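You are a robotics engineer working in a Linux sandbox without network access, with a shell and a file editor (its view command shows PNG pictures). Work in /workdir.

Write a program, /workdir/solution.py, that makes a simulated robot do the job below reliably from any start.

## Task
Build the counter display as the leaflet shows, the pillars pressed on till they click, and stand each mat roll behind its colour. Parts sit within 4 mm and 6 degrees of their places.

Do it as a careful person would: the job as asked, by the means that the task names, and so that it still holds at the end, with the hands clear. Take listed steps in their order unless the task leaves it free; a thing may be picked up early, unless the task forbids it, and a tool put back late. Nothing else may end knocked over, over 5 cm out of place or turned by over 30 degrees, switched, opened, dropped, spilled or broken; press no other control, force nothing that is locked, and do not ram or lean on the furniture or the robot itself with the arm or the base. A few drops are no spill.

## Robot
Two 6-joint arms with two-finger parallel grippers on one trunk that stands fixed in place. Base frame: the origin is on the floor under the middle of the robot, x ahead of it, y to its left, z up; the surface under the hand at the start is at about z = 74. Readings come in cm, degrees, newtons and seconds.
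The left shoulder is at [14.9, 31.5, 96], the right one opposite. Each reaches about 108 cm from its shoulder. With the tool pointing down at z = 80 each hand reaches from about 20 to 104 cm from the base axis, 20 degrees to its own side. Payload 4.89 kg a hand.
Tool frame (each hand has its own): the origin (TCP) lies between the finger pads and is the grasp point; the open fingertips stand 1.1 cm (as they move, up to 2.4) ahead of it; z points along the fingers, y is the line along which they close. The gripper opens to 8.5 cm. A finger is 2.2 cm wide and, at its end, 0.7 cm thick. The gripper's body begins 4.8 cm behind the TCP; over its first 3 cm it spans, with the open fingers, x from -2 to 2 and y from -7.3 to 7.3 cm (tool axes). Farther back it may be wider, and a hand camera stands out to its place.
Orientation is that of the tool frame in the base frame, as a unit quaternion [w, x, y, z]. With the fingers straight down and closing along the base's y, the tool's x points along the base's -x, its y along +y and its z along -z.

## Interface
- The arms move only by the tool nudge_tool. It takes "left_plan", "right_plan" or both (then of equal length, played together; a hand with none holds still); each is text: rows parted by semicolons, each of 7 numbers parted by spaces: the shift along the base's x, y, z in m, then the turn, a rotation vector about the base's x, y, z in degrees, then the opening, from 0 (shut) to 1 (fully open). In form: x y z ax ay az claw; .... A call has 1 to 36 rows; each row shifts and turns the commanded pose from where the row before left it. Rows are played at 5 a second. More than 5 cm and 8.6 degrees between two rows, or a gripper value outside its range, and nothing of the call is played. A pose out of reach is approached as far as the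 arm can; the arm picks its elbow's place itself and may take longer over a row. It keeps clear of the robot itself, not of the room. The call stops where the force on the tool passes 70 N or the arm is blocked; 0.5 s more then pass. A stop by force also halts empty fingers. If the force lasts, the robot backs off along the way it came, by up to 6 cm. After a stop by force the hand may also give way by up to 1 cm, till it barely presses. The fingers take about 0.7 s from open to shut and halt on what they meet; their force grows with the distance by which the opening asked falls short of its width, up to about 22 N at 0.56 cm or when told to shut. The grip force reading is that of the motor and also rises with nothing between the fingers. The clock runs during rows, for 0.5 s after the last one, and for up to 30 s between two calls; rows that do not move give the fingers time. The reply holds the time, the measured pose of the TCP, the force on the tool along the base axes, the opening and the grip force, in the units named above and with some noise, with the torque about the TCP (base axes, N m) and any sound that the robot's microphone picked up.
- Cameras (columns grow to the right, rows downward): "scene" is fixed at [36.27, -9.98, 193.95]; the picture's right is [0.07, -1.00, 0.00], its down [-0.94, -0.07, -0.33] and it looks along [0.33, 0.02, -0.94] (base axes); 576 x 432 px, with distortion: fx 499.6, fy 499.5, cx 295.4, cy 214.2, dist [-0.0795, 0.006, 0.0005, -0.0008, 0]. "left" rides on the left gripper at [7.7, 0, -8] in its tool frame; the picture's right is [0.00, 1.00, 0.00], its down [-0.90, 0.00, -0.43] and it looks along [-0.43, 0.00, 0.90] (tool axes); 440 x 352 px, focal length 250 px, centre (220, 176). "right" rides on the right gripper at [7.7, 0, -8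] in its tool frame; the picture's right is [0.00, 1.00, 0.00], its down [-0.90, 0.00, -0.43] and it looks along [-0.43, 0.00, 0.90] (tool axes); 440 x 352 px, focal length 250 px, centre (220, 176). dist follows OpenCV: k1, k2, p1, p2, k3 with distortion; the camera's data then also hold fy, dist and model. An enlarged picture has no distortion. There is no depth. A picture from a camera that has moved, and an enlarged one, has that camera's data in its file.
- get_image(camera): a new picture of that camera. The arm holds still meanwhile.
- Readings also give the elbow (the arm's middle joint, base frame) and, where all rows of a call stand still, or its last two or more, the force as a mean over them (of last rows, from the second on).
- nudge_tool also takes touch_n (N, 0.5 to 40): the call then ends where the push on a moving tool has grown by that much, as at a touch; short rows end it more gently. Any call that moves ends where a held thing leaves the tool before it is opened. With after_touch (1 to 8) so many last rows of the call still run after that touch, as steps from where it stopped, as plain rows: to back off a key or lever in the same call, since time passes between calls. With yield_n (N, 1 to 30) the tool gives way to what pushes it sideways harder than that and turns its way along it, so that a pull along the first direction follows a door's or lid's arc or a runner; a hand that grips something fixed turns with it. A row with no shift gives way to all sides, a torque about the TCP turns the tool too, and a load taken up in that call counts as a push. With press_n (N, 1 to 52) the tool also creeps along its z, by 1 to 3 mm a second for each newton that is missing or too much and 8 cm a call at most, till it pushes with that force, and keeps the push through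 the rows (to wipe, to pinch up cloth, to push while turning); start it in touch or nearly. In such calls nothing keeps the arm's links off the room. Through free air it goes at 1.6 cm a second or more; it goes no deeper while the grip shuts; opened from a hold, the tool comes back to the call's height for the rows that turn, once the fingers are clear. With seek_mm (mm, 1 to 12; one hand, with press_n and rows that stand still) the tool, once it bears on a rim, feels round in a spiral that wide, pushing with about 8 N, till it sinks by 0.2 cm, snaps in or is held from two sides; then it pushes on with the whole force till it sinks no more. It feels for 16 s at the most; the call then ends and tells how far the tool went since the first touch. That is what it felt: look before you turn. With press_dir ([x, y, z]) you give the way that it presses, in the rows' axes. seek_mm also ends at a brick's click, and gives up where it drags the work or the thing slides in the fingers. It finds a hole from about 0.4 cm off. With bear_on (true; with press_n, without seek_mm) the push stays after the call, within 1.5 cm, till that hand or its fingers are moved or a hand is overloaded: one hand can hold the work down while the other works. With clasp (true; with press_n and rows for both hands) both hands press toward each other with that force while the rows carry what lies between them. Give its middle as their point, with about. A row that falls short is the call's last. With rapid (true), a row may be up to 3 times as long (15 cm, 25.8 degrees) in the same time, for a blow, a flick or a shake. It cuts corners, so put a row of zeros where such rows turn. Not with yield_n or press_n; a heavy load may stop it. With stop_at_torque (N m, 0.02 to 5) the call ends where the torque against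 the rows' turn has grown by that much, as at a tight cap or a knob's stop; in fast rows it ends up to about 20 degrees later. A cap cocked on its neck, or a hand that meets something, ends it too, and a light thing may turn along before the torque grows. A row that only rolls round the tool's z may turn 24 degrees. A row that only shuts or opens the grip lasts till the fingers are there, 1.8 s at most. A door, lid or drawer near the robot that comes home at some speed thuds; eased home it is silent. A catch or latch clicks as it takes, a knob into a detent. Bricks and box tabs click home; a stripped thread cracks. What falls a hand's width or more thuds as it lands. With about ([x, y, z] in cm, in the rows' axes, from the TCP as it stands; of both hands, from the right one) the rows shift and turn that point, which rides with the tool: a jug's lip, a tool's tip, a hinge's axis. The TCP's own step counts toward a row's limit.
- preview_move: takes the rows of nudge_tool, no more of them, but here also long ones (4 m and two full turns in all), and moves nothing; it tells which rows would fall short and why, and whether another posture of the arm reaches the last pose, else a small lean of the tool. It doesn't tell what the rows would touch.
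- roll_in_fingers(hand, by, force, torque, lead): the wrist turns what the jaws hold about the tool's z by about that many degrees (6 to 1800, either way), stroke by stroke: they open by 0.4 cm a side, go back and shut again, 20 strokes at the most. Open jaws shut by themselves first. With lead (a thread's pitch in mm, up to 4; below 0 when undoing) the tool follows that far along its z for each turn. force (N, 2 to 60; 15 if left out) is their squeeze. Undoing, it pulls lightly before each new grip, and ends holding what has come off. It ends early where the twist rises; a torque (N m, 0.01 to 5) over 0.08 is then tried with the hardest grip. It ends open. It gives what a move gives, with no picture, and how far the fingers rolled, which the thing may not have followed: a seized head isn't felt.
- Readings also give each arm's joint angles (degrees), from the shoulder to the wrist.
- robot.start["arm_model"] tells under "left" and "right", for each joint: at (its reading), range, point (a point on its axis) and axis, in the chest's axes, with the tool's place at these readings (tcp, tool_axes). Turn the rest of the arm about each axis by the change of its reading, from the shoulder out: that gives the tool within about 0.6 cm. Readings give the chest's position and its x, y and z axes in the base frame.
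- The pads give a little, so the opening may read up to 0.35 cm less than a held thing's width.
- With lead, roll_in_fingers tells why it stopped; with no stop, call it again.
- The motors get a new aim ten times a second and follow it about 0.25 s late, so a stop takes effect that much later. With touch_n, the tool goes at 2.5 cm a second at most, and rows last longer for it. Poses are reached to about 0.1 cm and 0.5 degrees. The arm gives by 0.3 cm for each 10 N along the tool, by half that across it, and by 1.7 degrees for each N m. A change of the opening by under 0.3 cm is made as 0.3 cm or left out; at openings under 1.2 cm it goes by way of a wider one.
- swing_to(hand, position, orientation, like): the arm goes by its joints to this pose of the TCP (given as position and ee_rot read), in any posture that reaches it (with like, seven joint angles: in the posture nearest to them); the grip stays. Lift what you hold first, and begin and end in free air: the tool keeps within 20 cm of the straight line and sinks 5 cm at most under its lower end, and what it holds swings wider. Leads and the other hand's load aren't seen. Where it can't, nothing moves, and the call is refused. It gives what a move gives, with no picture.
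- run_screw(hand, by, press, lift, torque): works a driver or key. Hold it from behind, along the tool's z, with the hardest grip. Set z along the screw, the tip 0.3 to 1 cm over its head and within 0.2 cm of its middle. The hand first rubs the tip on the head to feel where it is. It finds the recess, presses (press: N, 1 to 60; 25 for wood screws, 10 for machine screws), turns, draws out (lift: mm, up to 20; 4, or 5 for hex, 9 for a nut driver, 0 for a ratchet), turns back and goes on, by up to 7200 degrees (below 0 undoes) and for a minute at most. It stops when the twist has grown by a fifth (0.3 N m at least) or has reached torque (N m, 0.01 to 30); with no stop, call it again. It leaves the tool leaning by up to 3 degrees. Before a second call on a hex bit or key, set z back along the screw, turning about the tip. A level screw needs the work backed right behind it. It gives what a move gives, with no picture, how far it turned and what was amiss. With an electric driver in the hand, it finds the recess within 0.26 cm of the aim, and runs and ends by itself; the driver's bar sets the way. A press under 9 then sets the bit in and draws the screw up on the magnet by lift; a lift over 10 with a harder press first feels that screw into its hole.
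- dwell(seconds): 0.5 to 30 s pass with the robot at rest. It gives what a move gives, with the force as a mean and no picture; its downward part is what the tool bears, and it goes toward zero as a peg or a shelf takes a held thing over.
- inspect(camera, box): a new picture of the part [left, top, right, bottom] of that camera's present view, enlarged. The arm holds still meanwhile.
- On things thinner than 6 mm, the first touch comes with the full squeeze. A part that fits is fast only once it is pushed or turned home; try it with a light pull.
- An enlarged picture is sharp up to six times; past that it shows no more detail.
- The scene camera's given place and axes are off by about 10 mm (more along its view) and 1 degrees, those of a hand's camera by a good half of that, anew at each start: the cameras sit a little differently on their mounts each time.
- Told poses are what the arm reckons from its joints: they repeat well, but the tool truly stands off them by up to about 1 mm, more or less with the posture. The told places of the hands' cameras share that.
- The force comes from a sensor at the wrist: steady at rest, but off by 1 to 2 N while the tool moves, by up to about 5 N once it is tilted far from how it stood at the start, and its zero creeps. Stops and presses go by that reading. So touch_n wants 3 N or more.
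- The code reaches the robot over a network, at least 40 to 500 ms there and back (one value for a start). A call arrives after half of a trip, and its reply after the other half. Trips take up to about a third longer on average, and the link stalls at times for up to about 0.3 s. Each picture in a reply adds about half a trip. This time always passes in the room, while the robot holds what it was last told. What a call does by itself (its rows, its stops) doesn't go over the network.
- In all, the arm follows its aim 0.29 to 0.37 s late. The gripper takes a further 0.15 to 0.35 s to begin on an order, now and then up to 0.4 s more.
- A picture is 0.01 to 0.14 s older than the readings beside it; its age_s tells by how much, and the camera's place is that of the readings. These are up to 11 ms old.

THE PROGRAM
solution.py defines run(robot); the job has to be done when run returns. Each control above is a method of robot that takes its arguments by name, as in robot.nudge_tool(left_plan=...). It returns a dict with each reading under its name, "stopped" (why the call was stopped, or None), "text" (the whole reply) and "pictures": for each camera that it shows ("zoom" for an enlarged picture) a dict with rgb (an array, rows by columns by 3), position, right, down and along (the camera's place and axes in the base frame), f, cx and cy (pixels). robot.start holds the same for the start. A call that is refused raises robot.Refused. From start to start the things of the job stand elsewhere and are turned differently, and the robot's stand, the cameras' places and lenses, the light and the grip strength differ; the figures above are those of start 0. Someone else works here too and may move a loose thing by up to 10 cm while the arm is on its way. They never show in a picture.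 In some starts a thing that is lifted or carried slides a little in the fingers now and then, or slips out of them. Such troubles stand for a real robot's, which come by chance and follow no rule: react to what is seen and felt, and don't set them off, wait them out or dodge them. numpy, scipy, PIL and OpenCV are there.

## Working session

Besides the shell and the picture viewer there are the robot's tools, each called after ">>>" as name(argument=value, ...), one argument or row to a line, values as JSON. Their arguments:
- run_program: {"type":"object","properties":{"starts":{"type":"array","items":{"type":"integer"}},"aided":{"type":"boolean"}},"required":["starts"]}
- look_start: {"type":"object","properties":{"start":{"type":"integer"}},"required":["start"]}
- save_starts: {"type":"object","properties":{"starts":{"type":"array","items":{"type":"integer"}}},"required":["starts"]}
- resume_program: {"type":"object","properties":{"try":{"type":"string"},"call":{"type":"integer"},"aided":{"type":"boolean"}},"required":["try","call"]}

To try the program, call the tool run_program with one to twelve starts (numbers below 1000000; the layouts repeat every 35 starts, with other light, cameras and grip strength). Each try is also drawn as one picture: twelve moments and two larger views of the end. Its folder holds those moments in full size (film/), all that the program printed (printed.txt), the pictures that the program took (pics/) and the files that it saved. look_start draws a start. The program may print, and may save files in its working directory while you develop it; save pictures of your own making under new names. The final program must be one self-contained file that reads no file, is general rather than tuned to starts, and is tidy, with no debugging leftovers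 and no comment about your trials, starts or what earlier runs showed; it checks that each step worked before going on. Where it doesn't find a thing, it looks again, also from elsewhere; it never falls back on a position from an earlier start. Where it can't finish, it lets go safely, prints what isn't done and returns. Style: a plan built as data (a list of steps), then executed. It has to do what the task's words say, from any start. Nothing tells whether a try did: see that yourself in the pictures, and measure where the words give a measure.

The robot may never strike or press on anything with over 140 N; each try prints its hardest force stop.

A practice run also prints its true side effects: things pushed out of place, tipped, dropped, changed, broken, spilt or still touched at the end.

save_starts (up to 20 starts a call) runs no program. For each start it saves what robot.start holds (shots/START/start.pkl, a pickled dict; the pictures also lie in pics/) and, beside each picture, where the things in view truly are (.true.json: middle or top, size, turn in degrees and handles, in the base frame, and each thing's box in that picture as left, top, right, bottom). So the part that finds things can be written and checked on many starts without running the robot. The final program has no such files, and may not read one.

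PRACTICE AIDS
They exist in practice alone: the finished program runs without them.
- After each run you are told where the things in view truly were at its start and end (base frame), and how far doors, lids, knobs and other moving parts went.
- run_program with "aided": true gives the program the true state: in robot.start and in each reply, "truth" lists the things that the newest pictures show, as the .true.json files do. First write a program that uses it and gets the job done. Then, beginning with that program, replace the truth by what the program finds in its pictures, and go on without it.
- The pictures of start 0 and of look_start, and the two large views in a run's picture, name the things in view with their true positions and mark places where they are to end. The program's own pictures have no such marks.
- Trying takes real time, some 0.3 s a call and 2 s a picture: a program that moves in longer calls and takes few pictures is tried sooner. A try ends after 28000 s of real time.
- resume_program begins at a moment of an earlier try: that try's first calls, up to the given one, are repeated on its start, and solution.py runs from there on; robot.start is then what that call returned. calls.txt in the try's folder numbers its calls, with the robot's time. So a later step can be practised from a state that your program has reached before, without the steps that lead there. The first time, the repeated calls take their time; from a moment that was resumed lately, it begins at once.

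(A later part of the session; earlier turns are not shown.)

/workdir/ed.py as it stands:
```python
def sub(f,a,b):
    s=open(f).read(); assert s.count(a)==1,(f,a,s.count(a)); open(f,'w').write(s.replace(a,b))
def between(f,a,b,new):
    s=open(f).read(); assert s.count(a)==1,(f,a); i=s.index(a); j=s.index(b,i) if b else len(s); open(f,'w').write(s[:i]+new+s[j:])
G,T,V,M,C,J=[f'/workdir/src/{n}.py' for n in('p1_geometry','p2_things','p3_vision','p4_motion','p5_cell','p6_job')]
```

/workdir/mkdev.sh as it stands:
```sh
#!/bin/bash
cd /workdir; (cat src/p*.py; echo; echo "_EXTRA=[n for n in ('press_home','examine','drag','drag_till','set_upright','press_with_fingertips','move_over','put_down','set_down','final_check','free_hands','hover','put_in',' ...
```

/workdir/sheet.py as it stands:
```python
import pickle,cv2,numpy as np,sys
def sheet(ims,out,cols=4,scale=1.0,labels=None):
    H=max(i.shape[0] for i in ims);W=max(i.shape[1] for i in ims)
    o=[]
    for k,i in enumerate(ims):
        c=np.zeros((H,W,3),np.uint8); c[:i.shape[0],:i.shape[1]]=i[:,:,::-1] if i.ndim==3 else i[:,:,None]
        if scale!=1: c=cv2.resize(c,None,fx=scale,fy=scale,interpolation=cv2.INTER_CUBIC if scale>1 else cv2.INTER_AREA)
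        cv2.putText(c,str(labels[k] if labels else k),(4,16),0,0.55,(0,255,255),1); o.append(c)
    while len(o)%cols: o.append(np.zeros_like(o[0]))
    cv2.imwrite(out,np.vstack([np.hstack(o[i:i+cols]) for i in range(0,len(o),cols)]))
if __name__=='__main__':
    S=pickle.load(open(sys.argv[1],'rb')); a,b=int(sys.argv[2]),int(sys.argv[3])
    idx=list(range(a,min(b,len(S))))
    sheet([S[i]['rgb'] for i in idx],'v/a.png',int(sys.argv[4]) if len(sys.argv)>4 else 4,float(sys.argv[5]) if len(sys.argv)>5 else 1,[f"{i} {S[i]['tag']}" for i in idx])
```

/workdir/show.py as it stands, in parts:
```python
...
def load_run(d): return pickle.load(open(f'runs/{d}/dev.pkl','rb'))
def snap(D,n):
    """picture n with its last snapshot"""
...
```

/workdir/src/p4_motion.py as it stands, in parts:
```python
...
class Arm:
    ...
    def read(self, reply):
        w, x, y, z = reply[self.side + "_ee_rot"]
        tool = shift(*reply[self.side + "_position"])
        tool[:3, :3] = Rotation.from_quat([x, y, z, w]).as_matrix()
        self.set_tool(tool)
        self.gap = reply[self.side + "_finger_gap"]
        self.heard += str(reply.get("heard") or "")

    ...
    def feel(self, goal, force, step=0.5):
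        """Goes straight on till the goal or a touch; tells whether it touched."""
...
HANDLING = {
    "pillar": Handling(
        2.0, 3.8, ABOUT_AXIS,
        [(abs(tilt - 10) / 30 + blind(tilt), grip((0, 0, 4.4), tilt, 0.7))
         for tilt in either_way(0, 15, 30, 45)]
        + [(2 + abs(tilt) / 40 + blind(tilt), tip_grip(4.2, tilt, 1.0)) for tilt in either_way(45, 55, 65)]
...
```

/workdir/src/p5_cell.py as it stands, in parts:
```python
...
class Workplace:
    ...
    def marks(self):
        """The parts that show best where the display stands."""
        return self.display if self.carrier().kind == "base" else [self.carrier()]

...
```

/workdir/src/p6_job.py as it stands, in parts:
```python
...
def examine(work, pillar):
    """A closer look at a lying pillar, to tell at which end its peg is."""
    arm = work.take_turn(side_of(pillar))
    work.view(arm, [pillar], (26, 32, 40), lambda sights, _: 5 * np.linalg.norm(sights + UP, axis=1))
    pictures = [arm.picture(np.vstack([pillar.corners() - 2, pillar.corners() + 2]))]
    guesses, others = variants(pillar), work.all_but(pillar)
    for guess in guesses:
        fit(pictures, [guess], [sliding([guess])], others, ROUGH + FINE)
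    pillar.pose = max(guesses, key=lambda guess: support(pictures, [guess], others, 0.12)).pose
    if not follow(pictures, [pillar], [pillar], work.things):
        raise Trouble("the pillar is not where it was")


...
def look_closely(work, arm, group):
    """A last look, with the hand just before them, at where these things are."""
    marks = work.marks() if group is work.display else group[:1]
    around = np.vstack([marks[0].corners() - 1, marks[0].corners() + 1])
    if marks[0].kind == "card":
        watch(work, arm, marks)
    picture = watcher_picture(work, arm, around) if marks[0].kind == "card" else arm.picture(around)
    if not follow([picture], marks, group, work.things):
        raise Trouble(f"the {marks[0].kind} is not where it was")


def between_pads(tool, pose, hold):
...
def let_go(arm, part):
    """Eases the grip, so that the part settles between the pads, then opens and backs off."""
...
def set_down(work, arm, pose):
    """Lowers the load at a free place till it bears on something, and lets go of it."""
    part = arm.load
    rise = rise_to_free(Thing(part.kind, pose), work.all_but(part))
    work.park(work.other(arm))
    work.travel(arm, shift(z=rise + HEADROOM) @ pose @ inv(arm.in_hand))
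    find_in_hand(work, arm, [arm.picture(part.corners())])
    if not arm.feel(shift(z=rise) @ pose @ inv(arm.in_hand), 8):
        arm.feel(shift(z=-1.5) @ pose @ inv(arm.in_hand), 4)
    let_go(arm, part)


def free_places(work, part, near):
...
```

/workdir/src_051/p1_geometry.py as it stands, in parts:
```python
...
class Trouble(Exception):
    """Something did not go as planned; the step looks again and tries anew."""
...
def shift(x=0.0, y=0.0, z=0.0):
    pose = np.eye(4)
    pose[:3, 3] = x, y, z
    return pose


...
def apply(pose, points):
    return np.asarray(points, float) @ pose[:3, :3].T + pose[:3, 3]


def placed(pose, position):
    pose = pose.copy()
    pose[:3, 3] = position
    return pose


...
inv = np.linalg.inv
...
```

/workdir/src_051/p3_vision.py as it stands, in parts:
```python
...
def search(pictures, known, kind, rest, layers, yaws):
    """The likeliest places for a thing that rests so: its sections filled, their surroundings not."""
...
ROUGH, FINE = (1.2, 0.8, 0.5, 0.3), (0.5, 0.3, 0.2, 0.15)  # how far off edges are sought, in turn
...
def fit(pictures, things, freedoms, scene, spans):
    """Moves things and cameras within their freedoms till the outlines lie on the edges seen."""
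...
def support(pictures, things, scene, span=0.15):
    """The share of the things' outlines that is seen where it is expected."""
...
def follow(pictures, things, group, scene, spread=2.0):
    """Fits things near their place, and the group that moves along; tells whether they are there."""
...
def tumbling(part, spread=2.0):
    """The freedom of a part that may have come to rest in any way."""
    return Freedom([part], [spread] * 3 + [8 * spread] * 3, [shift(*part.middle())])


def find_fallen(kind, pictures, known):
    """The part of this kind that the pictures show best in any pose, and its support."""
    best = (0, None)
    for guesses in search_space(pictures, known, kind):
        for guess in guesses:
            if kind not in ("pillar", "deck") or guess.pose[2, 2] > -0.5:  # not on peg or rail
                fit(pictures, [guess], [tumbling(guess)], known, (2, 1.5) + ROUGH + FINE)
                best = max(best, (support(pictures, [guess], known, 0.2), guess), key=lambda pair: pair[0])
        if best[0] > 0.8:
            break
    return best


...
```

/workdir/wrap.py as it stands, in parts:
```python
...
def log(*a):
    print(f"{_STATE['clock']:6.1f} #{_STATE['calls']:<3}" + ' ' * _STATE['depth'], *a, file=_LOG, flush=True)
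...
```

```bash
cd /workdir && cat show.py && cat dev.py && grep -n "" runs/056_start168/log.txt | sed -n 38,80p | cut -c1-220
```

```text
from dev import *
import sys
def load_run(d): return pickle.load(open(f'runs/{d}/dev.pkl','rb'))
def snap(D,n):
    """picture n with its last snapshot"""
    shots,snaps=D; sh=shots[n]; pic=Picture(sh,sh['pose'],sh['gains']); pic.rgb=sh['rgb']
    for tag,pics,idx,scene in reversed(snaps):
        for k,pose,mask in pics:
            if k==n:
                pic.pose=pose; pic.labels[mask]=0; S=[Thing(*t) for t in scene]
                return pic,[S[i] for i in idx if i is not None],S
    return pic,[],[]
if __name__=='__main__':
    ims=[];lab=[]
    for a in sys.argv[1:]:
        if '_' in a: D=load_run(a); continue
        pic,T,S=snap(D,int(a)); im=overlay(pic,T,S); m=pic.labels==0; im[m]=im[m]*.6+np.array([40,0,40]); ims.append(im); lab.append(a)
    sheet(ims,'v/a.png',3 if len(ims)!=4 else 2,1 if len(ims)>4 else 1.3,lab)
import glob,pickle,time,numpy as np,cv2
from sheet import sheet
np.set_printoptions(precision=2,suppress=True,linewidth=170)
exec(''.join(open(f).read() for f in sorted(glob.glob('/workdir/src/p*.py'))))
STARTS=(1,2,3,5,6,9,10,11,14,17,18,22)
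def told(shot):
    T=np.eye(4); u,_,v=np.linalg.svd(np.column_stack([shot['right'],shot['down'],shot['along']])); T[:3,:3]=u@v; T[:3,3]=shot['position']; return T
def dataset(s):
    S=pickle.load(open(f'/workdir/runs/008_start{s}/shots.pkl','rb')); P=[]
    for side in('right','left'):
        q=[p for p in S if p['side']==side]
        off=np.mean([(told(p)@inv(CAMERA))[:3,3]-p['p'] for p in q],0)
        for p in q:
            cam=shift(*-off)@told(p); pic=Picture(p,cam,np.ones(3,np.float32)); pic.side=side; pic.tag=p['tag']; pic.rgb=p['rgb']; pic.told=cam.copy()
            b=hand_balls(p['gap']); b[:,:3]=apply(cam@inv(CAMERA),b[:,:3]); pic.blot(b,0.5); P.append(pic)
    T={(t['name'],tuple(t['centre'])):t for p in S for t in p['truth']}
    return P,list(T.values())
PAL=np.zeros((256,3),np.uint8)
for k,c in zip((TABLE,FLOOR,WHITE,DARK,WOOD,RED,PINK,PURPLE),((90,130,220),(0,120,0),(255,255,255),(60,60,60),(220,160,60),(255,0,0),(255,150,200),(130,0,200))): PAL[k]=c
def overlay(pic,things,scene,span=.15,scale=1):
    im=cv2.resize(pic.rgb,None,fx=scale,fy=scale,interpolation=cv2.INTER_CUBIC)
    for t in things:
        if t.kind=='card holder': continue
        P,N,C=expected_edges(pic,t,scene)
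        if not len(P): continue
        o,seen=measure_edges(pic,P,N,C,span)
        for u,a,b in zip(pic.project(P)[0],o,seen):
            cv2.circle(im,tuple(np.int32((u+.5)*scale).tolist()),1,(0,255,0) if np.isfinite(a) else (255,0,255) if b else (255,255,0),-1)
    return im
38: 278.1 #101   . r 20  heard snap p [71.86, 8.08, 81.83] F [3.2, 2.5, 0.8] gap 2.01
39: 278.1 #101  press_home -> True
40: 282.8 #104 STEP pillar 4 on its stud
41: 289.3 #106    settle pillar True pic 31 moved [0 0 0] sup 0.94 err [-.05 .01 0] tilt 90.0/90
42: 289.3 #106   examine -> 
43: 299.3 #108   PICK pillar right grip 10 tilt 45 at [83.73 -13.55 75] cost 0.3
44: 299.3 #109    settle pillar True pic 32 moved [.08 0 0] sup 0.92 err [.03 .01 0] tilt 90.0/90
45: 303.7 #111    . r 5 None   p [78.82, -10.68, 76.63] F [0.4, 1.9, 1.1] gap 3.76
46: 313.7 #116   sight True pic 33 inhand [.02 -.04 -.06] [.17 .05 -.07] sup 0.92 carrier [-.05 0] -0.08 sup 0.93 err [-.07 -.04 .01] tilt 0.1/0 | err [-.05 -.07 0] yaw 0.5
47: 317.8 #118   . r 9  heard snap p [71.61, -2.91, 81.87] F [2.8, 1.0, 0.4] gap 1.98
48: 317.8 #118  press_home -> True
49: 322.4 #121 STEP the deck on the pillars
50: 327.2 #122   PICK deck right grip 22 tilt 15 at [89.06 -28.78 74] cost 0.5
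51: 327.2 #123    settle deck True pic 34 moved [-.05 .06 0] sup 0.96 err [-.08 -.01 0] yaw -0.4 tilt 0.0/0
52: 331.2 #125    . r 5 None   p [94.65, -27.77, 77.46] F [-0.1, 0.2, 0.7] gap 3.76
53: 343.9 #132   sight True pic 35 inhand [.06 -.02 .13] [0 -.08 .03] sup 0.81 carrier [-.01 .42] -0.19 sup 0.96 err [-.04 0 -.14] yaw 0.2 tilt 0.2/0 | err [-.06 .35 0] yaw 0.3
54: 346.9 #135   sight True pic 37 inhand [.02 .04 0] [.04 -.04 -.07] sup 0.89 carrier [0 -.04] -0.08 sup 0.92 err [-.01 -.02 -.16] yaw -0.3 tilt 0.3/0 | err [-.06 .31 0] yaw 0.2
55: 349.6 #138   sight True pic 39 inhand [.01 .01 .02] [.01 -.03 -.03] sup 0.89 carrier [-.01 -.01] -0.01 sup 0.90 err [-.05 -.03 -.12] yaw 0.2 tilt 0.2/0 | err [-.07 .30 0] yaw 0.2
56: 354.0 #140   . r 6    p [83.06, 8.97, 86.35] F [0.1, -0.7, 0.3] gap 1.48
57: 355.3 #143   sight True pic 41 inhand [-.01 -.01 -.01] [.17 .20 -.02] sup 0.88 carrier [.01 .02] -0.00 sup 0.89 err [-.02 .05 -.10] yaw 0.2 tilt 0.3/1 | err [-.05 .32 0] yaw 0.2
58: 359.7 #145   . r 6    p [83.04, 9.16, 86.56] F [0.4, 0.6, 1.6] gap 1.48
59: 361.0 #148   sight True pic 43 inhand [-.02 .01 -.02] [.07 0 .03] sup 0.88 carrier [-.01 -.04] -0.03 sup 0.92 err [-.02 .03 -.14] yaw 0.2 tilt 0.3/0 | err [-.06 .28 0] yaw 0.2
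60: 366.3 #151   . r 6    p [83.22, 9.35, 86.54] F [0.3, 0.4, 1.0] gap 1.48
61: 367.6 #154   sight True pic 45 inhand [-.01 .01 -.04] [.19 .14 -.07] sup 0.89 carrier [-.01 -.06] -0.04 sup 0.93 err [-.06 .04 -.10] yaw 0.3 tilt 0.6/1 | err [-.07 .22 0] yaw 0.1
62: 370.3 #157   sight True pic 47 inhand [.01 -.02 .09] [.08 .13 .03] sup 0.85 carrier [.03 .16] 0.08 sup 0.88 err [-.02 .02 -.19] yaw 0.2 tilt 0.2/0 | err [-.05 .37 0] yaw 0.2
63: 373.1 #160   sight True pic 49 inhand [-.01 .01 -.09] [-.11 -.10 -.01] sup 0.89 carrier [-.01 -.14] -0.06 sup 0.92 err [-.01 .02 -.11] yaw 0.3 tilt 0.5/1 | err [-.06 .23 0] yaw 0.2
64: 375.8 #163   sight True pic 51 inhand [.01 0 .04] [0 .01 .01] sup 0.89 carrier [.01 .08] 0.01 sup 0.88 err [0 .06 -.17] yaw -0.2 tilt 0.1/0 | err [-.04 .31 0] yaw 0.2
65: 381.7 #166   . r 6    p [82.97, 8.84, 85.43] F [1.1, 0.3, 0.4] gap 1.48
66: 381.7 #168   sight True pic 53 inhand [-.01 0 -.07] [-.04 .06 -.01] sup 0.96 carrier [-.03 -.12] -0.03 sup 0.78 err [-.03 .05 -.06] yaw 0.3 tilt 0.2/0 | err [-.07 .19 0] yaw 0.1
67: 388.5 #173   CHECK pic 55 lean [-.12 .09] sup 0.95 carrier 0.72 err [-.01 .25 0] yaw 0.1 tilt 0.0/0
68: 388.5 #173 STEP the front purple roll
69: 400.4 #175   PICK purple roll left grip 4 tilt 20 at [81.79 36.35 74.60] cost 0.3
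70: 400.4 #176    settle purple roll True pic 57 moved [0 -.18 0] sup 0.76 err [-.02 -.03 0] tilt 0.0/0
71: 404.7 #178    . l 5 None   p [81.95, 36.34, 88.32] F [0.0, 0.1, -0.6] gap 4.71
72: 416.1 #183   sight True pic 58 inhand [-.02 .08 .26] [.18 1.18 -.08] sup 0.66 carrier [-.25 -.09] 0.23 sup 0.96 err [-.04 .10 -.20] tilt 1.1/0 | err [-.26 .16 0] yaw 0.4
73: 419.1 #185   sight True pic 59 inhand [-.02 .01 .01] [.07 .13 -.04] sup 0.65 carrier [-.01 .01] 0.04 sup 0.97 err [.01 .13 -.19] tilt 0.2/1 | err [-.28 .17 0] yaw 0.4
74: 426.7 #187   . l 6    p [88.61, -1.0, 89.0] F [0.9, -2.1, 2.0] gap 2.74
75: 431.4 #191   CHECK pic 60 lean [-1.40 .07] sup 0.80 carrier 0.97 err [-.28 .12 0] tilt 0.0/0
76: 431.4 #191 STEP the back purple roll
77: 436.0 #192   PICK purple roll left grip 5 tilt 20 at [78.07 29.06 74.60] cost 0.1
78: 436.0 #193    settle purple roll True pic 61 moved [-.08 -.02 0] sup 0.79 err [-.11 .14 0] tilt 0.0/0
79: 440.1 #195    . l 5 None   p [77.58, 29.23, 89.58] F [0.2, -1.6, 0.9] gap 4.75
80: 448.9 #200   sight True pic 62 inhand [.03 .07 -.16] [.39 .21 -.13] sup 0.77 carrier [.16 .10] 0.06 sup 0.97 err [-.08 .20 .05] tilt 0.7/1 | err [-.17 .28 0] yaw 0.4
```

```bash
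cd /workdir && cp -r src src_056 && python3 - <<'EOF'
from ed import *
sub(J,'''    if not follow([picture], marks, group, work.things):
        raise Trouble(f"the {marks[0].kind} is not where it was")
''','''    if not follow([picture], marks, group, work.things):
        if group is work.display or len(group) > 1 or not follow_aslant([picture], marks[0], work.things):
            raise Trouble(f"the {marks[0].kind} is not where it was")
''')
sub(V,'''def find_fallen(kind, pictures, known):''','''def follow_aslant(pictures, part, scene):
    """Like follow, for a part that may also lie a little higher or more aslant than was thought."""
    guess, others = replace(part), [thing for thing in scene if thing is not part]
    fit(pictures, [guess], [tumbling(guess, 0.3)], others, FINE)
    is_there = support(pictures, [guess], others) > 0.75
    if is_there:
        part.pose = guess.pose
    return is_there


def find_fallen(kind, pictures, known):''')
sub(J,'''        arm.feel(shift(z=-1.5) @ pose @ inv(arm.in_hand), 4)
    let_go(arm, part)
''','''        arm.feel(shift(z=-1.5) @ pose @ inv(arm.in_hand), 4)
    let_go(arm, part)
    part.pose = placed(pose, (*part.pose[:2, 3], pose[2, 3]))  # it has settled on its underside
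''')
EOF
cat > t169.py <<'EOF'
from show import *
D=load_run('056_start169')
for n in (28,35,42,49,56):
    pic,T,S=snap(D,n); d=T[0]; p0=d.pose.copy()
    r=follow_aslant([pic],d,S); print(n,r,support([pic],[d],S),d.pose[:3,3],np.degrees(np.arccos(d.pose[2,2])),[t['centre'] for t in D[0][n]['truth'] if 'deck' in t['name']], apply(d.pose,[0,0,1.3]))
EOF
python3 t169.py
# false positives: all failed close looks of earlier runs
cat > tfp.py <<'EOF'
from show import *
import re,os
for d in sorted(glob.glob('runs/0[45]*_start*')):
    if not os.path.exists(d+'/dev.pkl') or not os.path.exists(d+'/log.txt'): continue
    L=open(d+'/log.txt').read().splitlines()
    hits=[(int(m.group(2)),l) for l in L for m in [re.search(r'settle (.*) False pic (\d+)',l)] if m and m.group(1) in HANDLING]
    hits=[(n,l) for n,l in hits if any('is not where it was' in x for x in L[L.index(l)+1:L.index(l)+2])]
    if not hits: continue
    D=load_run(d[5:])
    for n,l in hits:
        pic,T,S=snap(D,n)
        if not T: continue
        t=T[0]; s0=support([pic],[t],S)
        g=replace(t); o=[x for x in S if x is not t]; fit([pic],[g],[tumbling(g,.3)],o,FINE)
        print(d[5:],t.kind,f'{s0:.2f} -> {support([pic],[g],o):.2f}',l.split('sup')[1][5:60])
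EOF
timeout 550 python3 tfp.py
```

```text
28 True 0.952 [ 84.17 -10.11  73.9 ] 0.15250092710052252 [[84.1, -10.1, 75.3]] [ 84.16 -10.11  75.2 ]
35 True 0.9637681159420289 [ 84.21 -10.12  73.93] 0.15206763751201777 [[84.1, -10.1, 75.3]] [ 84.21 -10.13  75.23]
42 True 0.9444444444444444 [ 84.14 -10.11  73.93] 0.11196178477499723 [[84.1, -10.1, 75.3]] [ 84.14 -10.11  75.23]
49 True 0.96 [ 84.16 -10.12  73.92] 0.19448974408762804 [[84.1, -10.1, 75.3]] [ 84.16 -10.13  75.22]
56 True 0.9673202614379085 [ 84.27 -10.1   73.92] 0.03145568332312669 [[84.1, -10.1, 75.3]] [ 84.27 -10.1   75.22]
042_start126 pillar 0.00 -> 0.00  err [-1.50 -8.25 0] tilt 90.0/90
043_start151 card 0.57 -> 0.50  err [-.02 -.11 0] yaw -0.8 tilt 0.0/0
044_start160 pillar 0.00 -> 0.00  err [2.50 -8.31 0] tilt 90.0/90
051_start96 pillar 0.00 -> 0.00  err [2.17 -5.23 0] tilt 90.0/90
051_start98 pillar 0.00 -> 0.00  err [-4.01 8.62 0] tilt 90.0/90
056_start168 pillar 0.00 -> 0.00  err [2.68 4.31 0] tilt 90.0/90
056_start169 deck 0.66 -> 0.95  err [-.08 .12 .22] yaw 0.2 tilt 0.3/0
056_start169 deck 0.65 -> 0.96  err [-.09 .07 .22] yaw 0.2 tilt 0.3/0
056_start169 deck 0.69 -> 0.94  err [-.09 .04 .22] yaw 0.2 tilt 0.3/0
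056_start169 deck 0.56 -> 0.96  err [-.10 .03 .22] yaw 0.1 tilt 0.3/0
056_start169 deck 0.59 -> 0.97  err [-.08 .04 .22] yaw 0.2 tilt 0.3/0
```

```bash
cd /workdir && ./mkdev.sh && echo ok
```

```text
ok
```

>>> run_program(
  starts=[169,174,175,176,177,178,179,180,181,182,183,184],
  aided=true,
)

```text
start 169: the program ran to its end; ended at 713 s after 305 calls; force stops 0; side effects: none; picture: runs/057_start169/film.png
truly, at the start (base frame, cm): display base middle [87.7, 11.2, 75.5], turned 1.0 degrees; mat roll middle [86.7, 33.7, 82.1], turned 47.0 degrees; mat roll middle [79.8, 29.3, 82.1], turned 97.0 degrees; header card middle [109.2, 33.9, 83.1], turned -105.0 degrees; mat roll middle [82.4, 40.6, 82.1], turned -103.0 degrees; mat roll middle [85.4, 28.0, 82.1], turned 147.0 degrees; hole deck middle [94.9, -24.7, 75.3], turned 175.0 degrees; mat roll middle [88.1, 39.3, 82.1], turned -53.0 degrees; mat roll middle [81.1, 35.0, 82.1], turned -3.0 degrees; pillar middle [79.6, -6.8, 75.0], turned 172.0 degrees; pillar middle [76.1, -14.1, 75.0], turned 154.0 degrees; pillar middle [78.7, -21.0, 77.5], turned -128.0 degrees; pillar middle [77.2, -27.7, 77.5], turned -114.0 degrees; roll holder middle [83.9, 34.3, 75.6], turned -103.0 degrees
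truly, at the end (base frame, cm): display base middle [87.7, 11.3, 75.5], turned 1.0 degrees; mat roll middle [81.8, 12.9, 82.7], turned 3.0 degrees; mat roll middle [81.9, 6.9, 82.7], turned 83.0 degrees; header card middle [87.6, 17.0, 90.1], turned -179.0 degrees; mat roll middle [87.7, 7.0, 82.7], turned -131.0 degrees; mat roll middle [87.5, 13.0, 82.7], turned 72.0 degrees; hole deck middle [87.7, 11.3, 83.3], turned 1.0 degrees; mat roll middle [93.5, 13.1, 82.7], turned -52.0 degrees; mat roll middle [93.4, 7.2, 82.7], turned 43.0 degrees; pillar middle [77.4, 5.3, 79.6], turned -147.0 degrees; pillar middle [77.1, 16.7, 79.6], turned -149.0 degrees; pillar middle [98.2, 5.8, 79.6], turned -98.0 degrees
The display is built.

start 174: the program ran to its end; ended at 667 s after 254 calls; force stops 0; side effects: none; picture: runs/057_start174/film.png
truly, at the start (base frame, cm): display base middle [77.7, 5.1, 75.5], turned -5.0 degrees; mat roll middle [73.6, 25.9, 82.1], turned 38.0 degrees; mat roll middle [66.0, 22.7, 82.1], turned 88.0 degrees; header card middle [91.7, 26.7, 83.1], turned -105.0 degrees; mat roll middle [70.4, 33.5, 82.1], turned -112.0 degrees; mat roll middle [71.4, 20.5, 82.1], turned 138.0 degrees; hole deck middle [79.6, -32.2, 75.3], turned -97.0 degrees; mat roll middle [75.8, 31.3, 82.1], turned -62.0 degrees; mat roll middle [68.2, 28.1, 82.1], turned -12.0 degrees; pillar middle [75.8, -14.2, 75.0], turned 32.0 degrees; pillar middle [64.7, -14.1, 77.5], turned -100.0 degrees; pillar middle [65.1, -23.9, 77.5], turned -115.0 degrees; pillar middle [65.5, -32.1, 77.5], turned -106.0 degrees; roll holder middle [70.9, 27.0, 75.6], turned -112.0 degrees; card holder middle [91.7, 26.7, 75.7], turned -105.0 degrees
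truly, at the end (base frame, cm): display base middle [77.7, 5.1, 75.5], turned -5.0 degrees; mat roll middle [71.5, 1.6, 82.7], turned 18.0 degrees; mat roll middle [72.1, 7.1, 82.7], turned 38.0 degrees; header card middle [78.2, 10.8, 90.1], turned 175.0 degrees; mat roll middle [77.3, 0.9, 82.7], turned -133.0 degrees; mat roll middle [77.8, 6.7, 82.7], turned -32.0 degrees; hole deck middle [77.7, 5.1, 83.3], turned -5.0 degrees; mat roll middle [83.6, 6.3, 82.7], turned -52.0 degrees; mat roll middle [83.0, 0.5, 82.7], turned -63.0 degrees; pillar middle [66.8, 0.4, 79.6], turned -154.0 degrees; pillar middle [87.5, -1.5, 79.6], turned -90.0 degrees; pillar middle [67.8, 11.7, 79.6], turned -90.0 degrees; pillar middle [88.5, 9.9, 79.6], turned -66.0 degrees
The display is built.

start 175: the program ran to its end; ended at 597 s after 263 calls; force stops 0; side effects: none; picture: runs/057_start175/film.png
truly, at the start (base frame, cm): display base middle [83.1, -6.9, 75.5], turned 144.0 degrees; mat roll middle [73.5, 18.1, 82.1], turned 25.0 degrees; mat roll middle [65.4, 16.7, 82.1], turned 75.0 degrees; header card middle [96.4, 25.0, 83.1], turned -93.0 degrees; mat roll middle [72.1, 26.2, 82.1], turned -125.0 degrees; mat roll middle [70.2, 13.3, 82.1], turned 125.0 degrees; hole deck middle [87.0, -38.2, 75.3], turned 133.0 degrees; mat roll middle [76.9, 22.8, 82.1], turned -75.0 degrees; mat roll middle [68.8, 21.4, 82.1], turned -25.0 degrees; pillar middle [64.3, -16.5, 75.0], turned 0.0 degrees; pillar middle [64.4, -20.5, 77.5], turned -96.0 degrees; pillar middle [67.8, -29.6, 75.0], turned 140.0 degrees; pillar middle [60.7, -27.8, 77.5], turned -93.0 degrees; roll holder middle [71.1, 19.8, 75.6], turned -125.0 degrees
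truly, at the end (base frame, cm): display base middle [83.0, -6.9, 75.5], turned 144.0 degrees; mat roll middle [86.7, -11.6, 82.7], turned -56.0 degrees; mat roll middle [90.2, -6.8, 82.7], turned 69.0 degrees; header card middle [79.7, -11.5, 90.1], turned -36.0 degrees; mat roll middle [82.2, -8.2, 82.7], turned -41.0 degrees; mat roll middle [85.5, -3.5, 82.7], turned 119.0 degrees; hole deck middle [83.0, -6.9, 83.3], turned 144.0 degrees; mat roll middle [80.7, 0.0, 82.7], turned -96.0 degrees; mat roll middle [77.3, -4.7, 82.7], turned -46.0 degrees; pillar middle [78.0, 3.9, 79.6], turned -157.0 degrees; pillar middle [88.0, -17.6, 79.6], turned -103.0 degrees; pillar middle [71.2, -5.3, 79.6], turned -157.0 degrees; pillar middle [94.7, -8.4, 79.6], turned -84.0 degrees
The display is built.

start 176: the program ran to its end; ended at 656 s after 276 calls; force stops 0; side effects: none; picture: runs/057_start176/film.png
truly, at the start (base frame, cm): display base middle [85.3, -6.6, 75.5], turned -83.0 degrees; mat roll middle [86.0, 19.9, 82.1], turned 76.0 degrees; mat roll middle [82.1, 12.7, 82.1], turned 126.0 degrees; header card middle [102.0, 22.4, 83.1], turned -93.0 degrees; mat roll middle [78.8, 23.9, 82.1], turned -74.0 degrees; mat roll middle [87.6, 14.3, 82.1], turned 176.0 degrees; hole deck middle [88.1, -35.9, 75.3], turned 19.0 degrees; mat roll middle [84.4, 25.5, 82.1], turned -24.0 degrees; mat roll middle [80.5, 18.3, 82.1], turned 26.0 degrees; pillar middle [68.6, -20.8, 75.0], turned -139.0 degrees; pillar middle [66.2, -28.1, 77.5], turned -81.0 degrees; pillar middle [70.2, -30.1, 77.5], turned -71.0 degrees; pillar middle [68.9, -40.1, 77.5], turned -72.0 degrees; roll holder middle [83.2, 19.1, 75.6], turned -74.0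 degrees; card holder middle [102.0, 22.4, 75.7], turned -93.0 degrees
truly, at the end (base frame, cm): display base middle [85.2, -6.6, 75.5], turned -83.0 degrees; mat roll middle [80.4, -1.4, 82.7], turned 38.0 degrees; mat roll middle [86.1, -0.6, 82.7], turned 103.0 degrees; header card middle [90.9, -5.9, 90.1], turned -83.0 degrees; mat roll middle [86.8, -6.4, 82.7], turned -111.0 degrees; mat roll middle [81.1, -7.1, 82.7], turned -162.0 degrees; hole deck middle [85.2, -6.7, 83.3], turned -83.0 degrees; mat roll middle [81.8, -12.8, 82.7], turned -32.0 degrees; mat roll middle [87.6, -12.3, 82.7], turned -27.0 degrees; pillar middle [80.8, -17.6, 79.6], turned 158.0 degrees; pillar middle [89.7, 4.4, 79.6], turned -60.0 degrees; pillar middle [92.1, -16.3, 79.6], turned -64.0 degrees; pillar middle [78.3, 3.0, 79.6], turned -35.0 degrees
The display is built.

start 177: the program ran to its end; ended at 610 s after 252 calls; force stops 0; side effects: none; picture: runs/057_start177/film.png
truly, at the start (base frame, cm): display base middle [79.9, -3.4, 75.5], turned 177.0 degrees; mat roll middle [86.6, 26.5, 82.1], turned 70.0 degrees; mat roll middle [81.8, 19.8, 82.1], turned 120.0 degrees; header card middle [104.3, 24.0, 83.1], turned -92.0 degrees; mat roll middle [79.9, 31.2, 82.1], turned -80.0 degrees; mat roll middle [87.5, 20.8, 82.1], turned 170.0 degrees; hole deck middle [91.8, -26.8, 75.3], turned 91.0 degrees; mat roll middle [85.6, 32.2, 82.1], turned -30.0 degrees; mat roll middle [80.8, 25.5, 82.1], turned 20.0 degrees; pillar middle [71.2, -17.7, 75.0], turned 129.0 degrees; pillar middle [76.4, -29.7, 77.5], turned -123.0 degrees; pillar middle [79.4, -34.6, 77.5], turned -92.0 degrees; pillar middle [66.7, -25.1, 77.5],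 turned -90.0 degrees
truly, at the end (base frame, cm): display base middle [79.9, -3.4, 75.5], turned 178.0 degrees; mat roll middle [85.9, 0.6, 82.7], turned 52.0 degrees; mat roll middle [85.7, -5.2, 82.7], turned 42.0 degrees; header card middle [79.8, -9.1, 90.1], turned -2.0 degrees; mat roll middle [80.2, 0.8, 82.7], turned -98.0 degrees; mat roll middle [80.0, -4.9, 82.7], turned 151.0 degrees; hole deck middle [80.0, -3.4, 83.3], turned 178.0 degrees; mat roll middle [74.3, 1.1, 82.7], turned -78.0 degrees; mat roll middle [74.1, -4.6, 82.7], turned 1.0 degrees; pillar middle [69.3, -8.7, 79.6], turned -169.0 degrees; pillar middle [90.1, -9.5, 79.6], turned -110.0 degrees; pillar middle [69.8, 2.7, 79.6], turned -64.0 degrees; pillar middle [90.6, 1.8, 79.6], turned -63.0 degrees
The display is built.

start 178: the program ran to its end; ended at 605 s after 253 calls; force stops 0; side effects: none; picture: runs/057_start178/film.png
truly, at the start (base frame, cm): display base middle [82.8, -5.4, 75.5], turned 42.0 degrees; mat roll middle [75.5, 25.1, 82.1], turned 42.0 degrees; mat roll middle [68.2, 21.3, 82.1], turned 92.0 degrees; header card middle [99.6, 22.1, 83.1], turned -114.0 degrees; mat roll middle [71.7, 32.4, 82.1], turned -108.0 degrees; mat roll middle [73.7, 19.6, 82.1], turned 142.0 degrees; hole deck middle [83.9, -34.5, 75.3], turned -36.0 degrees; mat roll middle [77.2, 30.6, 82.1], turned -58.0 degrees; mat roll middle [70.0, 26.8, 82.1], turned -8.0 degrees; pillar middle [64.0, -10.4, 77.5], turned -86.0 degrees; pillar middle [63.5, -19.8, 77.5], turned -69.0 degrees; pillar middle [66.0, -29.1, 77.5], turned -64.0 degrees; pillar middle [67.0, -35.0, 77.5], turned -80.0 degrees; roll holder middle [72.7, 26.0, 75.6],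 turned -108.0 degrees
truly, at the end (base frame, cm): display base middle [82.8, -5.4, 75.5], turned 42.0 degrees; mat roll middle [77.5, -8.0, 82.7], turned 39.0 degrees; mat roll middle [81.2, -12.3, 82.7], turned 75.0 degrees; header card middle [79.0, -1.0, 90.1], turned -138.0 degrees; mat roll middle [81.8, -4.1, 82.7], turned -111.0 degrees; mat roll middle [85.5, -8.4, 82.7], turned 139.0 degrees; hole deck middle [82.8, -5.3, 83.3], turned 42.0 degrees; mat roll middle [86.0, -0.2, 82.7], turned -16.0 degrees; mat roll middle [90.0, -4.5, 82.7], turned -26.0 degrees; pillar middle [94.4, -2.7, 79.6], turned -75.0 degrees; pillar middle [71.3, -8.1, 79.6], turned -72.0 degrees; pillar middle [86.8, 5.8, 79.6], turned -38.0 degrees; pillar middle [78.9, -16.5, 79.6], turned -68.0 degrees
The display is built.

start 179: the program ran to its end; ended at 621 s after 261 calls; force stops 0; side effects: none; picture: runs/057_start179/film.png
truly, at the start (base frame, cm): display base middle [81.2, -7.6, 75.5], turned 172.0 degrees; mat roll middle [78.9, 14.4, 82.1], turned 51.0 degrees; mat roll middle [72.2, 9.6, 82.1], turned 101.0 degrees; header card middle [96.1, 23.0, 83.1], turned -79.0 degrees; mat roll middle [74.1, 21.0, 82.1], turned -99.0 degrees; mat roll middle [77.9, 8.7, 82.1], turned 151.0 degrees; hole deck middle [83.1, -33.5, 75.3], turned 152.0 degrees; mat roll middle [79.8, 20.1, 82.1], turned -49.0 degrees; mat roll middle [73.2, 15.3, 82.1], turned 1.0 degrees; pillar middle [64.6, -22.0, 75.0], turned 55.0 degrees; pillar middle [66.0, -29.6, 77.5], turned -113.0 degrees; pillar middle [61.8, -29.6, 77.5], turned -99.0 degrees; pillar middle [62.1, -44.0, 77.5], turned -89.0 degrees; roll holder middle [76.0, 14.9, 75.6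], turned -99.0 degrees
truly, at the end (base frame, cm): display base middle [81.1, -7.7, 75.5], turned 172.0 degrees; mat roll middle [87.4, -4.4, 82.7], turned 133.0 degrees; mat roll middle [86.5, -10.1, 82.7], turned 78.0 degrees; header card middle [80.4, -13.3, 90.1], turned -8.0 degrees; mat roll middle [81.7, -3.5, 82.7], turned -92.0 degrees; mat roll middle [80.8, -9.3, 82.7], turned 142.0 degrees; hole deck middle [81.1, -7.7, 83.3], turned 172.0 degrees; mat roll middle [75.8, -2.6, 82.7], turned -103.0 degrees; mat roll middle [75.0, -8.5, 82.7], turned -7.0 degrees; pillar middle [70.0, -11.9, 79.6], turned -176.0 degrees; pillar middle [90.6, -14.8, 79.6], turned -106.0 degrees; pillar middle [71.6, -0.6, 79.6], turned -77.0 degrees; pillar middle [92.2, -3.5, 79.6], turned -52.0 degrees
The display is built.

start 180: the program ran to its end; ended at 1079 s after 422 calls; force stops 0; side effects: none; picture: runs/057_start180/film.png
truly, at the start (base frame, cm): display base middle [82.7, 4.9, 75.5], turned 132.0 degrees; mat roll middle [81.0, 37.3, 82.1], turned 71.0 degrees; mat roll middle [76.4, 30.6, 82.1], turned 121.0 degrees; header card middle [99.1, 34.1, 83.1], turned -110.0 degrees; mat roll middle [74.3, 42.0, 82.1], turned -79.0 degrees; mat roll middle [82.1, 31.6, 82.1], turned 171.0 degrees; hole deck middle [79.1, -31.3, 75.3], turned -82.0 degrees; mat roll middle [80.0, 43.0, 82.1], turned -29.0 degrees; mat roll middle [75.3, 36.3, 82.1], turned 21.0 degrees; pillar middle [63.4, -3.7, 75.0], turned -150.0 degrees; pillar middle [68.3, -14.4, 77.5], turned -74.0 degrees; pillar middle [64.2, -22.7, 75.0], turned -171.0 degrees; pillar middle [61.9, -16.4, 77.5], turned -110.0 degrees; roll holder middle [78.2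, 36.8, 75.6], turned -79.0 degrees
truly, at the end (base frame, cm): display base middle [82.7, 5.0, 75.5], turned 132.0 degrees; mat roll middle [85.3, -0.4, 82.7], turned -173.0 degrees; mat roll middle [89.6, 3.5, 82.7], turned 42.0 degrees; header card middle [78.4, 1.2, 90.1], turned 131.0 degrees; mat roll middle [81.4, 3.8, 82.7], turned -52.0 degrees; mat roll middle [85.7, 7.8, 82.7], turned 152.0 degrees; hole deck middle [82.6, 5.0, 83.3], turned 132.0 degrees; mat roll middle [81.9, 12.2, 82.7], turned -63.0 degrees; mat roll middle [77.6, 8.2, 82.7], turned 17.0 degrees; pillar middle [85.4, -6.6, 79.6], turned 161.0 degrees; pillar middle [80.0, 16.5, 79.6], turned -62.0 degrees; pillar middle [71.5, 8.9, 79.6], turned 162.0 degrees; pillar middle [93.9, 1.0, 79.6], turned -99.0 degrees
the deck on the pillars: the deck does not go in
the header card in its slot: the card is not where it was
The display is built.

start 181: the program ran to its end; ended at 658 s after 265 calls; force stops 0; side effects: none; picture: runs/057_start181/film.png
truly, at the start (base frame, cm): display base middle [77.9, -10.8, 75.5], turned -168.0 degrees; mat roll middle [78.0, 11.0, 82.1], turned 35.0 degrees; mat roll middle [70.3, 8.2, 82.1], turned 85.0 degrees; header card middle [93.6, 23.4, 83.1], turned -101.0 degrees; mat roll middle [75.1, 18.7, 82.1], turned -115.0 degrees; mat roll middle [75.6, 5.8, 82.1], turned 135.0 degrees; hole deck middle [81.7, -45.1, 75.3], turned -74.0 degrees; mat roll middle [80.4, 16.3, 82.1], turned -65.0 degrees; mat roll middle [72.7, 13.4, 82.1], turned -15.0 degrees; pillar middle [62.5, -26.0, 77.5], turned -106.0 degrees; pillar middle [79.1, -25.0, 77.5], turned -78.0 degrees; pillar middle [74.7, -26.6, 77.5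], turned -94.0 degrees; pillar middle [62.2, -32.1, 77.5], turned -124.0 degrees; roll holder middle [75.4, 12.2, 75.6], turned -115.0 degrees; card holder middle [93.6, 23.4, 75.7], turned -101.0 degrees
truly, at the end (base frame, cm): display base middle [77.8, -10.8, 75.5], turned -168.0 degrees; mat roll middle [82.7, -5.4, 82.7], turned -103.0 degrees; mat roll middle [83.8, -11.0, 82.7], turned 80.0 degrees; header card middle [78.9, -16.4, 90.1], turned -168.0 degrees; mat roll middle [76.9, -6.6, 82.7], turned -133.0 degrees; mat roll middle [78.1, -12.3, 82.7], turned 118.0 degrees; hole deck middle [77.8, -10.8, 83.3], turned -168.0 degrees; mat roll middle [71.2, -7.7, 82.7], turned -79.0 degrees; mat roll middle [72.3, -13.4, 82.7], turned -33.0 degrees; pillar middle [66.5, -7.3, 79.6], turned -95.0 degrees; pillar middle [68.8, -18.5, 79.6], turned -67.0 degrees; pillar middle [89.1, -14.3, 79.6], turned -82.0 degrees; pillar middle [86.8, -3.1, 79.6], turned -112.0 degrees
The display is built.

start 182: the program ran to its end; ended at 1517 s after 761 calls; force stops 0; side effects: none; picture: runs/057_start182/film.png
truly, at the start (base frame, cm): display base middle [84.8, -2.2, 75.5], turned -9.0 degrees; mat roll middle [76.2, 25.1, 82.1], turned 55.0 degrees; mat roll middle [69.9, 19.9, 82.1], turned 105.0 degrees; header card middle [91.3, 23.5, 83.1], turned -123.0 degrees; mat roll middle [71.0, 31.4, 82.1], turned -95.0 degrees; mat roll middle [75.7, 19.4, 82.1], turned 155.0 degrees; hole deck middle [87.3, -34.3, 75.3], turned -81.0 degrees; mat roll middle [76.7, 30.9, 82.1], turned -45.0 degrees; mat roll middle [70.4, 25.6, 82.1], turned 5.0 degrees; pillar middle [71.9, -14.8, 77.5], turned -72.0 degrees; pillar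 middle [71.2, -24.9, 75.0], turned 103.0 degrees; pillar middle [66.7, -29.6, 77.5], turned -90.0 degrees; pillar middle [72.4, -32.6, 77.5], turned -102.0 degrees; roll holder middle [73.3, 25.4, 75.6], turned -95.0 degrees; card holder middle [91.3, 23.5, 75.7], turned -123.0 degrees
truly, at the end (base frame, cm): display base middle [84.6, -2.3, 75.5], turned -9.0 degrees; mat roll middle [78.2, -5.7, 82.7], turned 31.0 degrees; mat roll middle [79.1, 0.1, 82.7], turned 60.0 degrees; header card middle [85.7, 3.2, 90.1], turned 171.0 degrees; mat roll middle [84.0, -6.4, 82.7], turned -113.0 degrees; mat roll middle [84.8, -0.8, 82.7], turned -33.0 degrees; hole deck middle [84.7, -2.4, 83.3], turned -9.0 degrees; mat roll middle [90.5, -1.7, 82.7], turned 35.0 degrees; mat roll middle [89.7, -7.3, 82.7], turned -24.0 degrees; pillar middle [75.3, 5.0, 79.6], turned -67.0 degrees; pillar middle [73.5, -6.2, 79.6], turned -160.0 degrees; pillar middle [95.8, 1.6, 79.6], turned -69.0 degrees; pillar middle [94.0, -9.6, 79.6], turned -96.0 degrees
the deck on the pillars: the deck does not go in
the deck on the pillars: the deck does not go in
the deck on the pillars: the deck does not go in
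The display is built.

start 183: the program ran to its end; ended at 1061 s after 347 calls; force stops 0; side effects: cd red1 on the floor; picture: runs/057_start183/film.png
truly, at the start (base frame, cm): display base middle [74.4, -6.4, 75.5], turned -2.0 degrees; mat roll middle [75.4, 20.4, 82.1], turned 32.0 degrees; mat roll middle [67.6, 18.0, 82.1], turned 82.0 degrees; header card middle [94.5, 25.2, 83.1], turned -126.0 degrees; mat roll middle [73.0, 28.2, 82.1], turned -118.0 degrees; mat roll middle [72.7, 15.3, 82.1], turned 132.0 degrees; hole deck middle [83.0, -35.9, 75.3], turned 159.0 degrees; mat roll middle [78.1, 25.5, 82.1], turned -68.0 degrees; mat roll middle [70.3, 23.1, 82.1], turned -18.0 degrees; pillar middle [77.8, -17.5, 77.5], turned -110.0 degrees; pillar middle [62.2, -24.7, 77.5], turned -94.0 degrees; pillar middle [61.6, -35.5, 77.5], turned -106.0 degrees; pillar middle [61.2, -31.1, 77.5], turned -100.0 degrees; roll holder middle [72.8, 21.7, 75.6], turned -118.0 degrees
truly, at the end (base frame, cm): display base middle [74.4, -6.4, 75.5], turned -2.0 degrees; mat roll middle [68.3, -10.3, 82.7], turned 14.0 degrees; mat roll middle [-38.5, 52.4, 1.6], turned 63.0 degrees; header card middle [94.5, 25.2, 83.1], turned -126.0 degrees; mat roll middle [74.2, -10.6, 82.7], turned -150.0 degrees; mat roll middle [74.5, -4.7, 82.7], turned -20.0 degrees; hole deck middle [74.4, -6.4, 83.3], turned -2.0 degrees; mat roll middle [80.2, -5.0, 82.7], turned -55.0 degrees; mat roll middle [79.9, -10.9, 82.7], turned -35.0 degrees; pillar middle [85.0, -1.1, 79.6], turned -98.0 degrees; pillar middle [84.6, -12.5, 79.6], turned -80.0 degrees; pillar middle [63.8, -11.7, 79.6], turned -94.0 degrees; pillar middle [64.2, -0.3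, 79.6], turned -72.0 degrees
the deck on the pillars: the deck has slipped out of the fingers
the back red roll: the red roll has slipped out of the fingers
the back red roll: no red roll is to be seen
the back red roll: no red roll is to be seen
the back red roll: no red roll is to be seen
the back red roll: no red roll is to be seen
gave up on the back red roll
Not done: the back red roll, the header card in its slot

start 184: the program ran to its end; ended at 627 s after 276 calls; force stops 0; side effects: none; picture: runs/057_start184/film.png
truly, at the start (base frame, cm): display base middle [91.1, 15.3, 75.5], turned -2.0 degrees; mat roll middle [89.9, 42.2, 82.1], turned 71.0 degrees; mat roll middle [85.3, 35.4, 82.1], turned 121.0 degrees; header card middle [103.1, 37.5, 83.1], turned -91.0 degrees; mat roll middle [83.1, 46.8, 82.1], turned -79.0 degrees; mat roll middle [91.0, 36.5, 82.1], turned 171.0 degrees; hole deck middle [93.8, -13.7, 75.3], turned 112.0 degrees; mat roll middle [88.8, 47.9, 82.1], turned -29.0 degrees; mat roll middle [84.2, 41.1, 82.1], turned 21.0 degrees; pillar middle [76.8, -0.3, 75.0], turned -152.0 degrees; pillar middle [77.7, -10.6, 77.5], turned -127.0 degrees; pillar middle [77.2, -14.8, 77.5], turned -77.0 degrees; pillar middle [78.6, -25.3, 77.5], turned -66.0 degrees
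truly, at the end (base frame, cm): display base middle [91.0, 15.4, 75.5], turned -2.0 degrees; mat roll middle [85.2, 17.2, 82.7], turned 9.0 degrees; mat roll middle [84.9, 11.4, 82.7], turned 103.0 degrees; header card middle [91.0, 21.3, 90.1], turned -2.0 degrees; mat roll middle [90.9, 11.2, 82.7], turned -107.0 degrees; mat roll middle [91.0, 16.8, 82.7], turned 85.0 degrees; hole deck middle [90.9, 15.4, 83.3], turned -2.0 degrees; mat roll middle [96.6, 11.0, 82.7], turned -17.0 degrees; mat roll middle [96.7, 16.8, 82.7], turned -72.0 degrees; pillar middle [80.4, 10.0, 79.6], turned 162.0 degrees; pillar middle [101.2, 9.3, 79.6], turned -68.0 degrees; pillar middle [80.8, 21.4, 79.6], turned -49.0 degrees; pillar middle [101.6, 20.7, 79.6], turned -39.0 degrees
The display is built.
```

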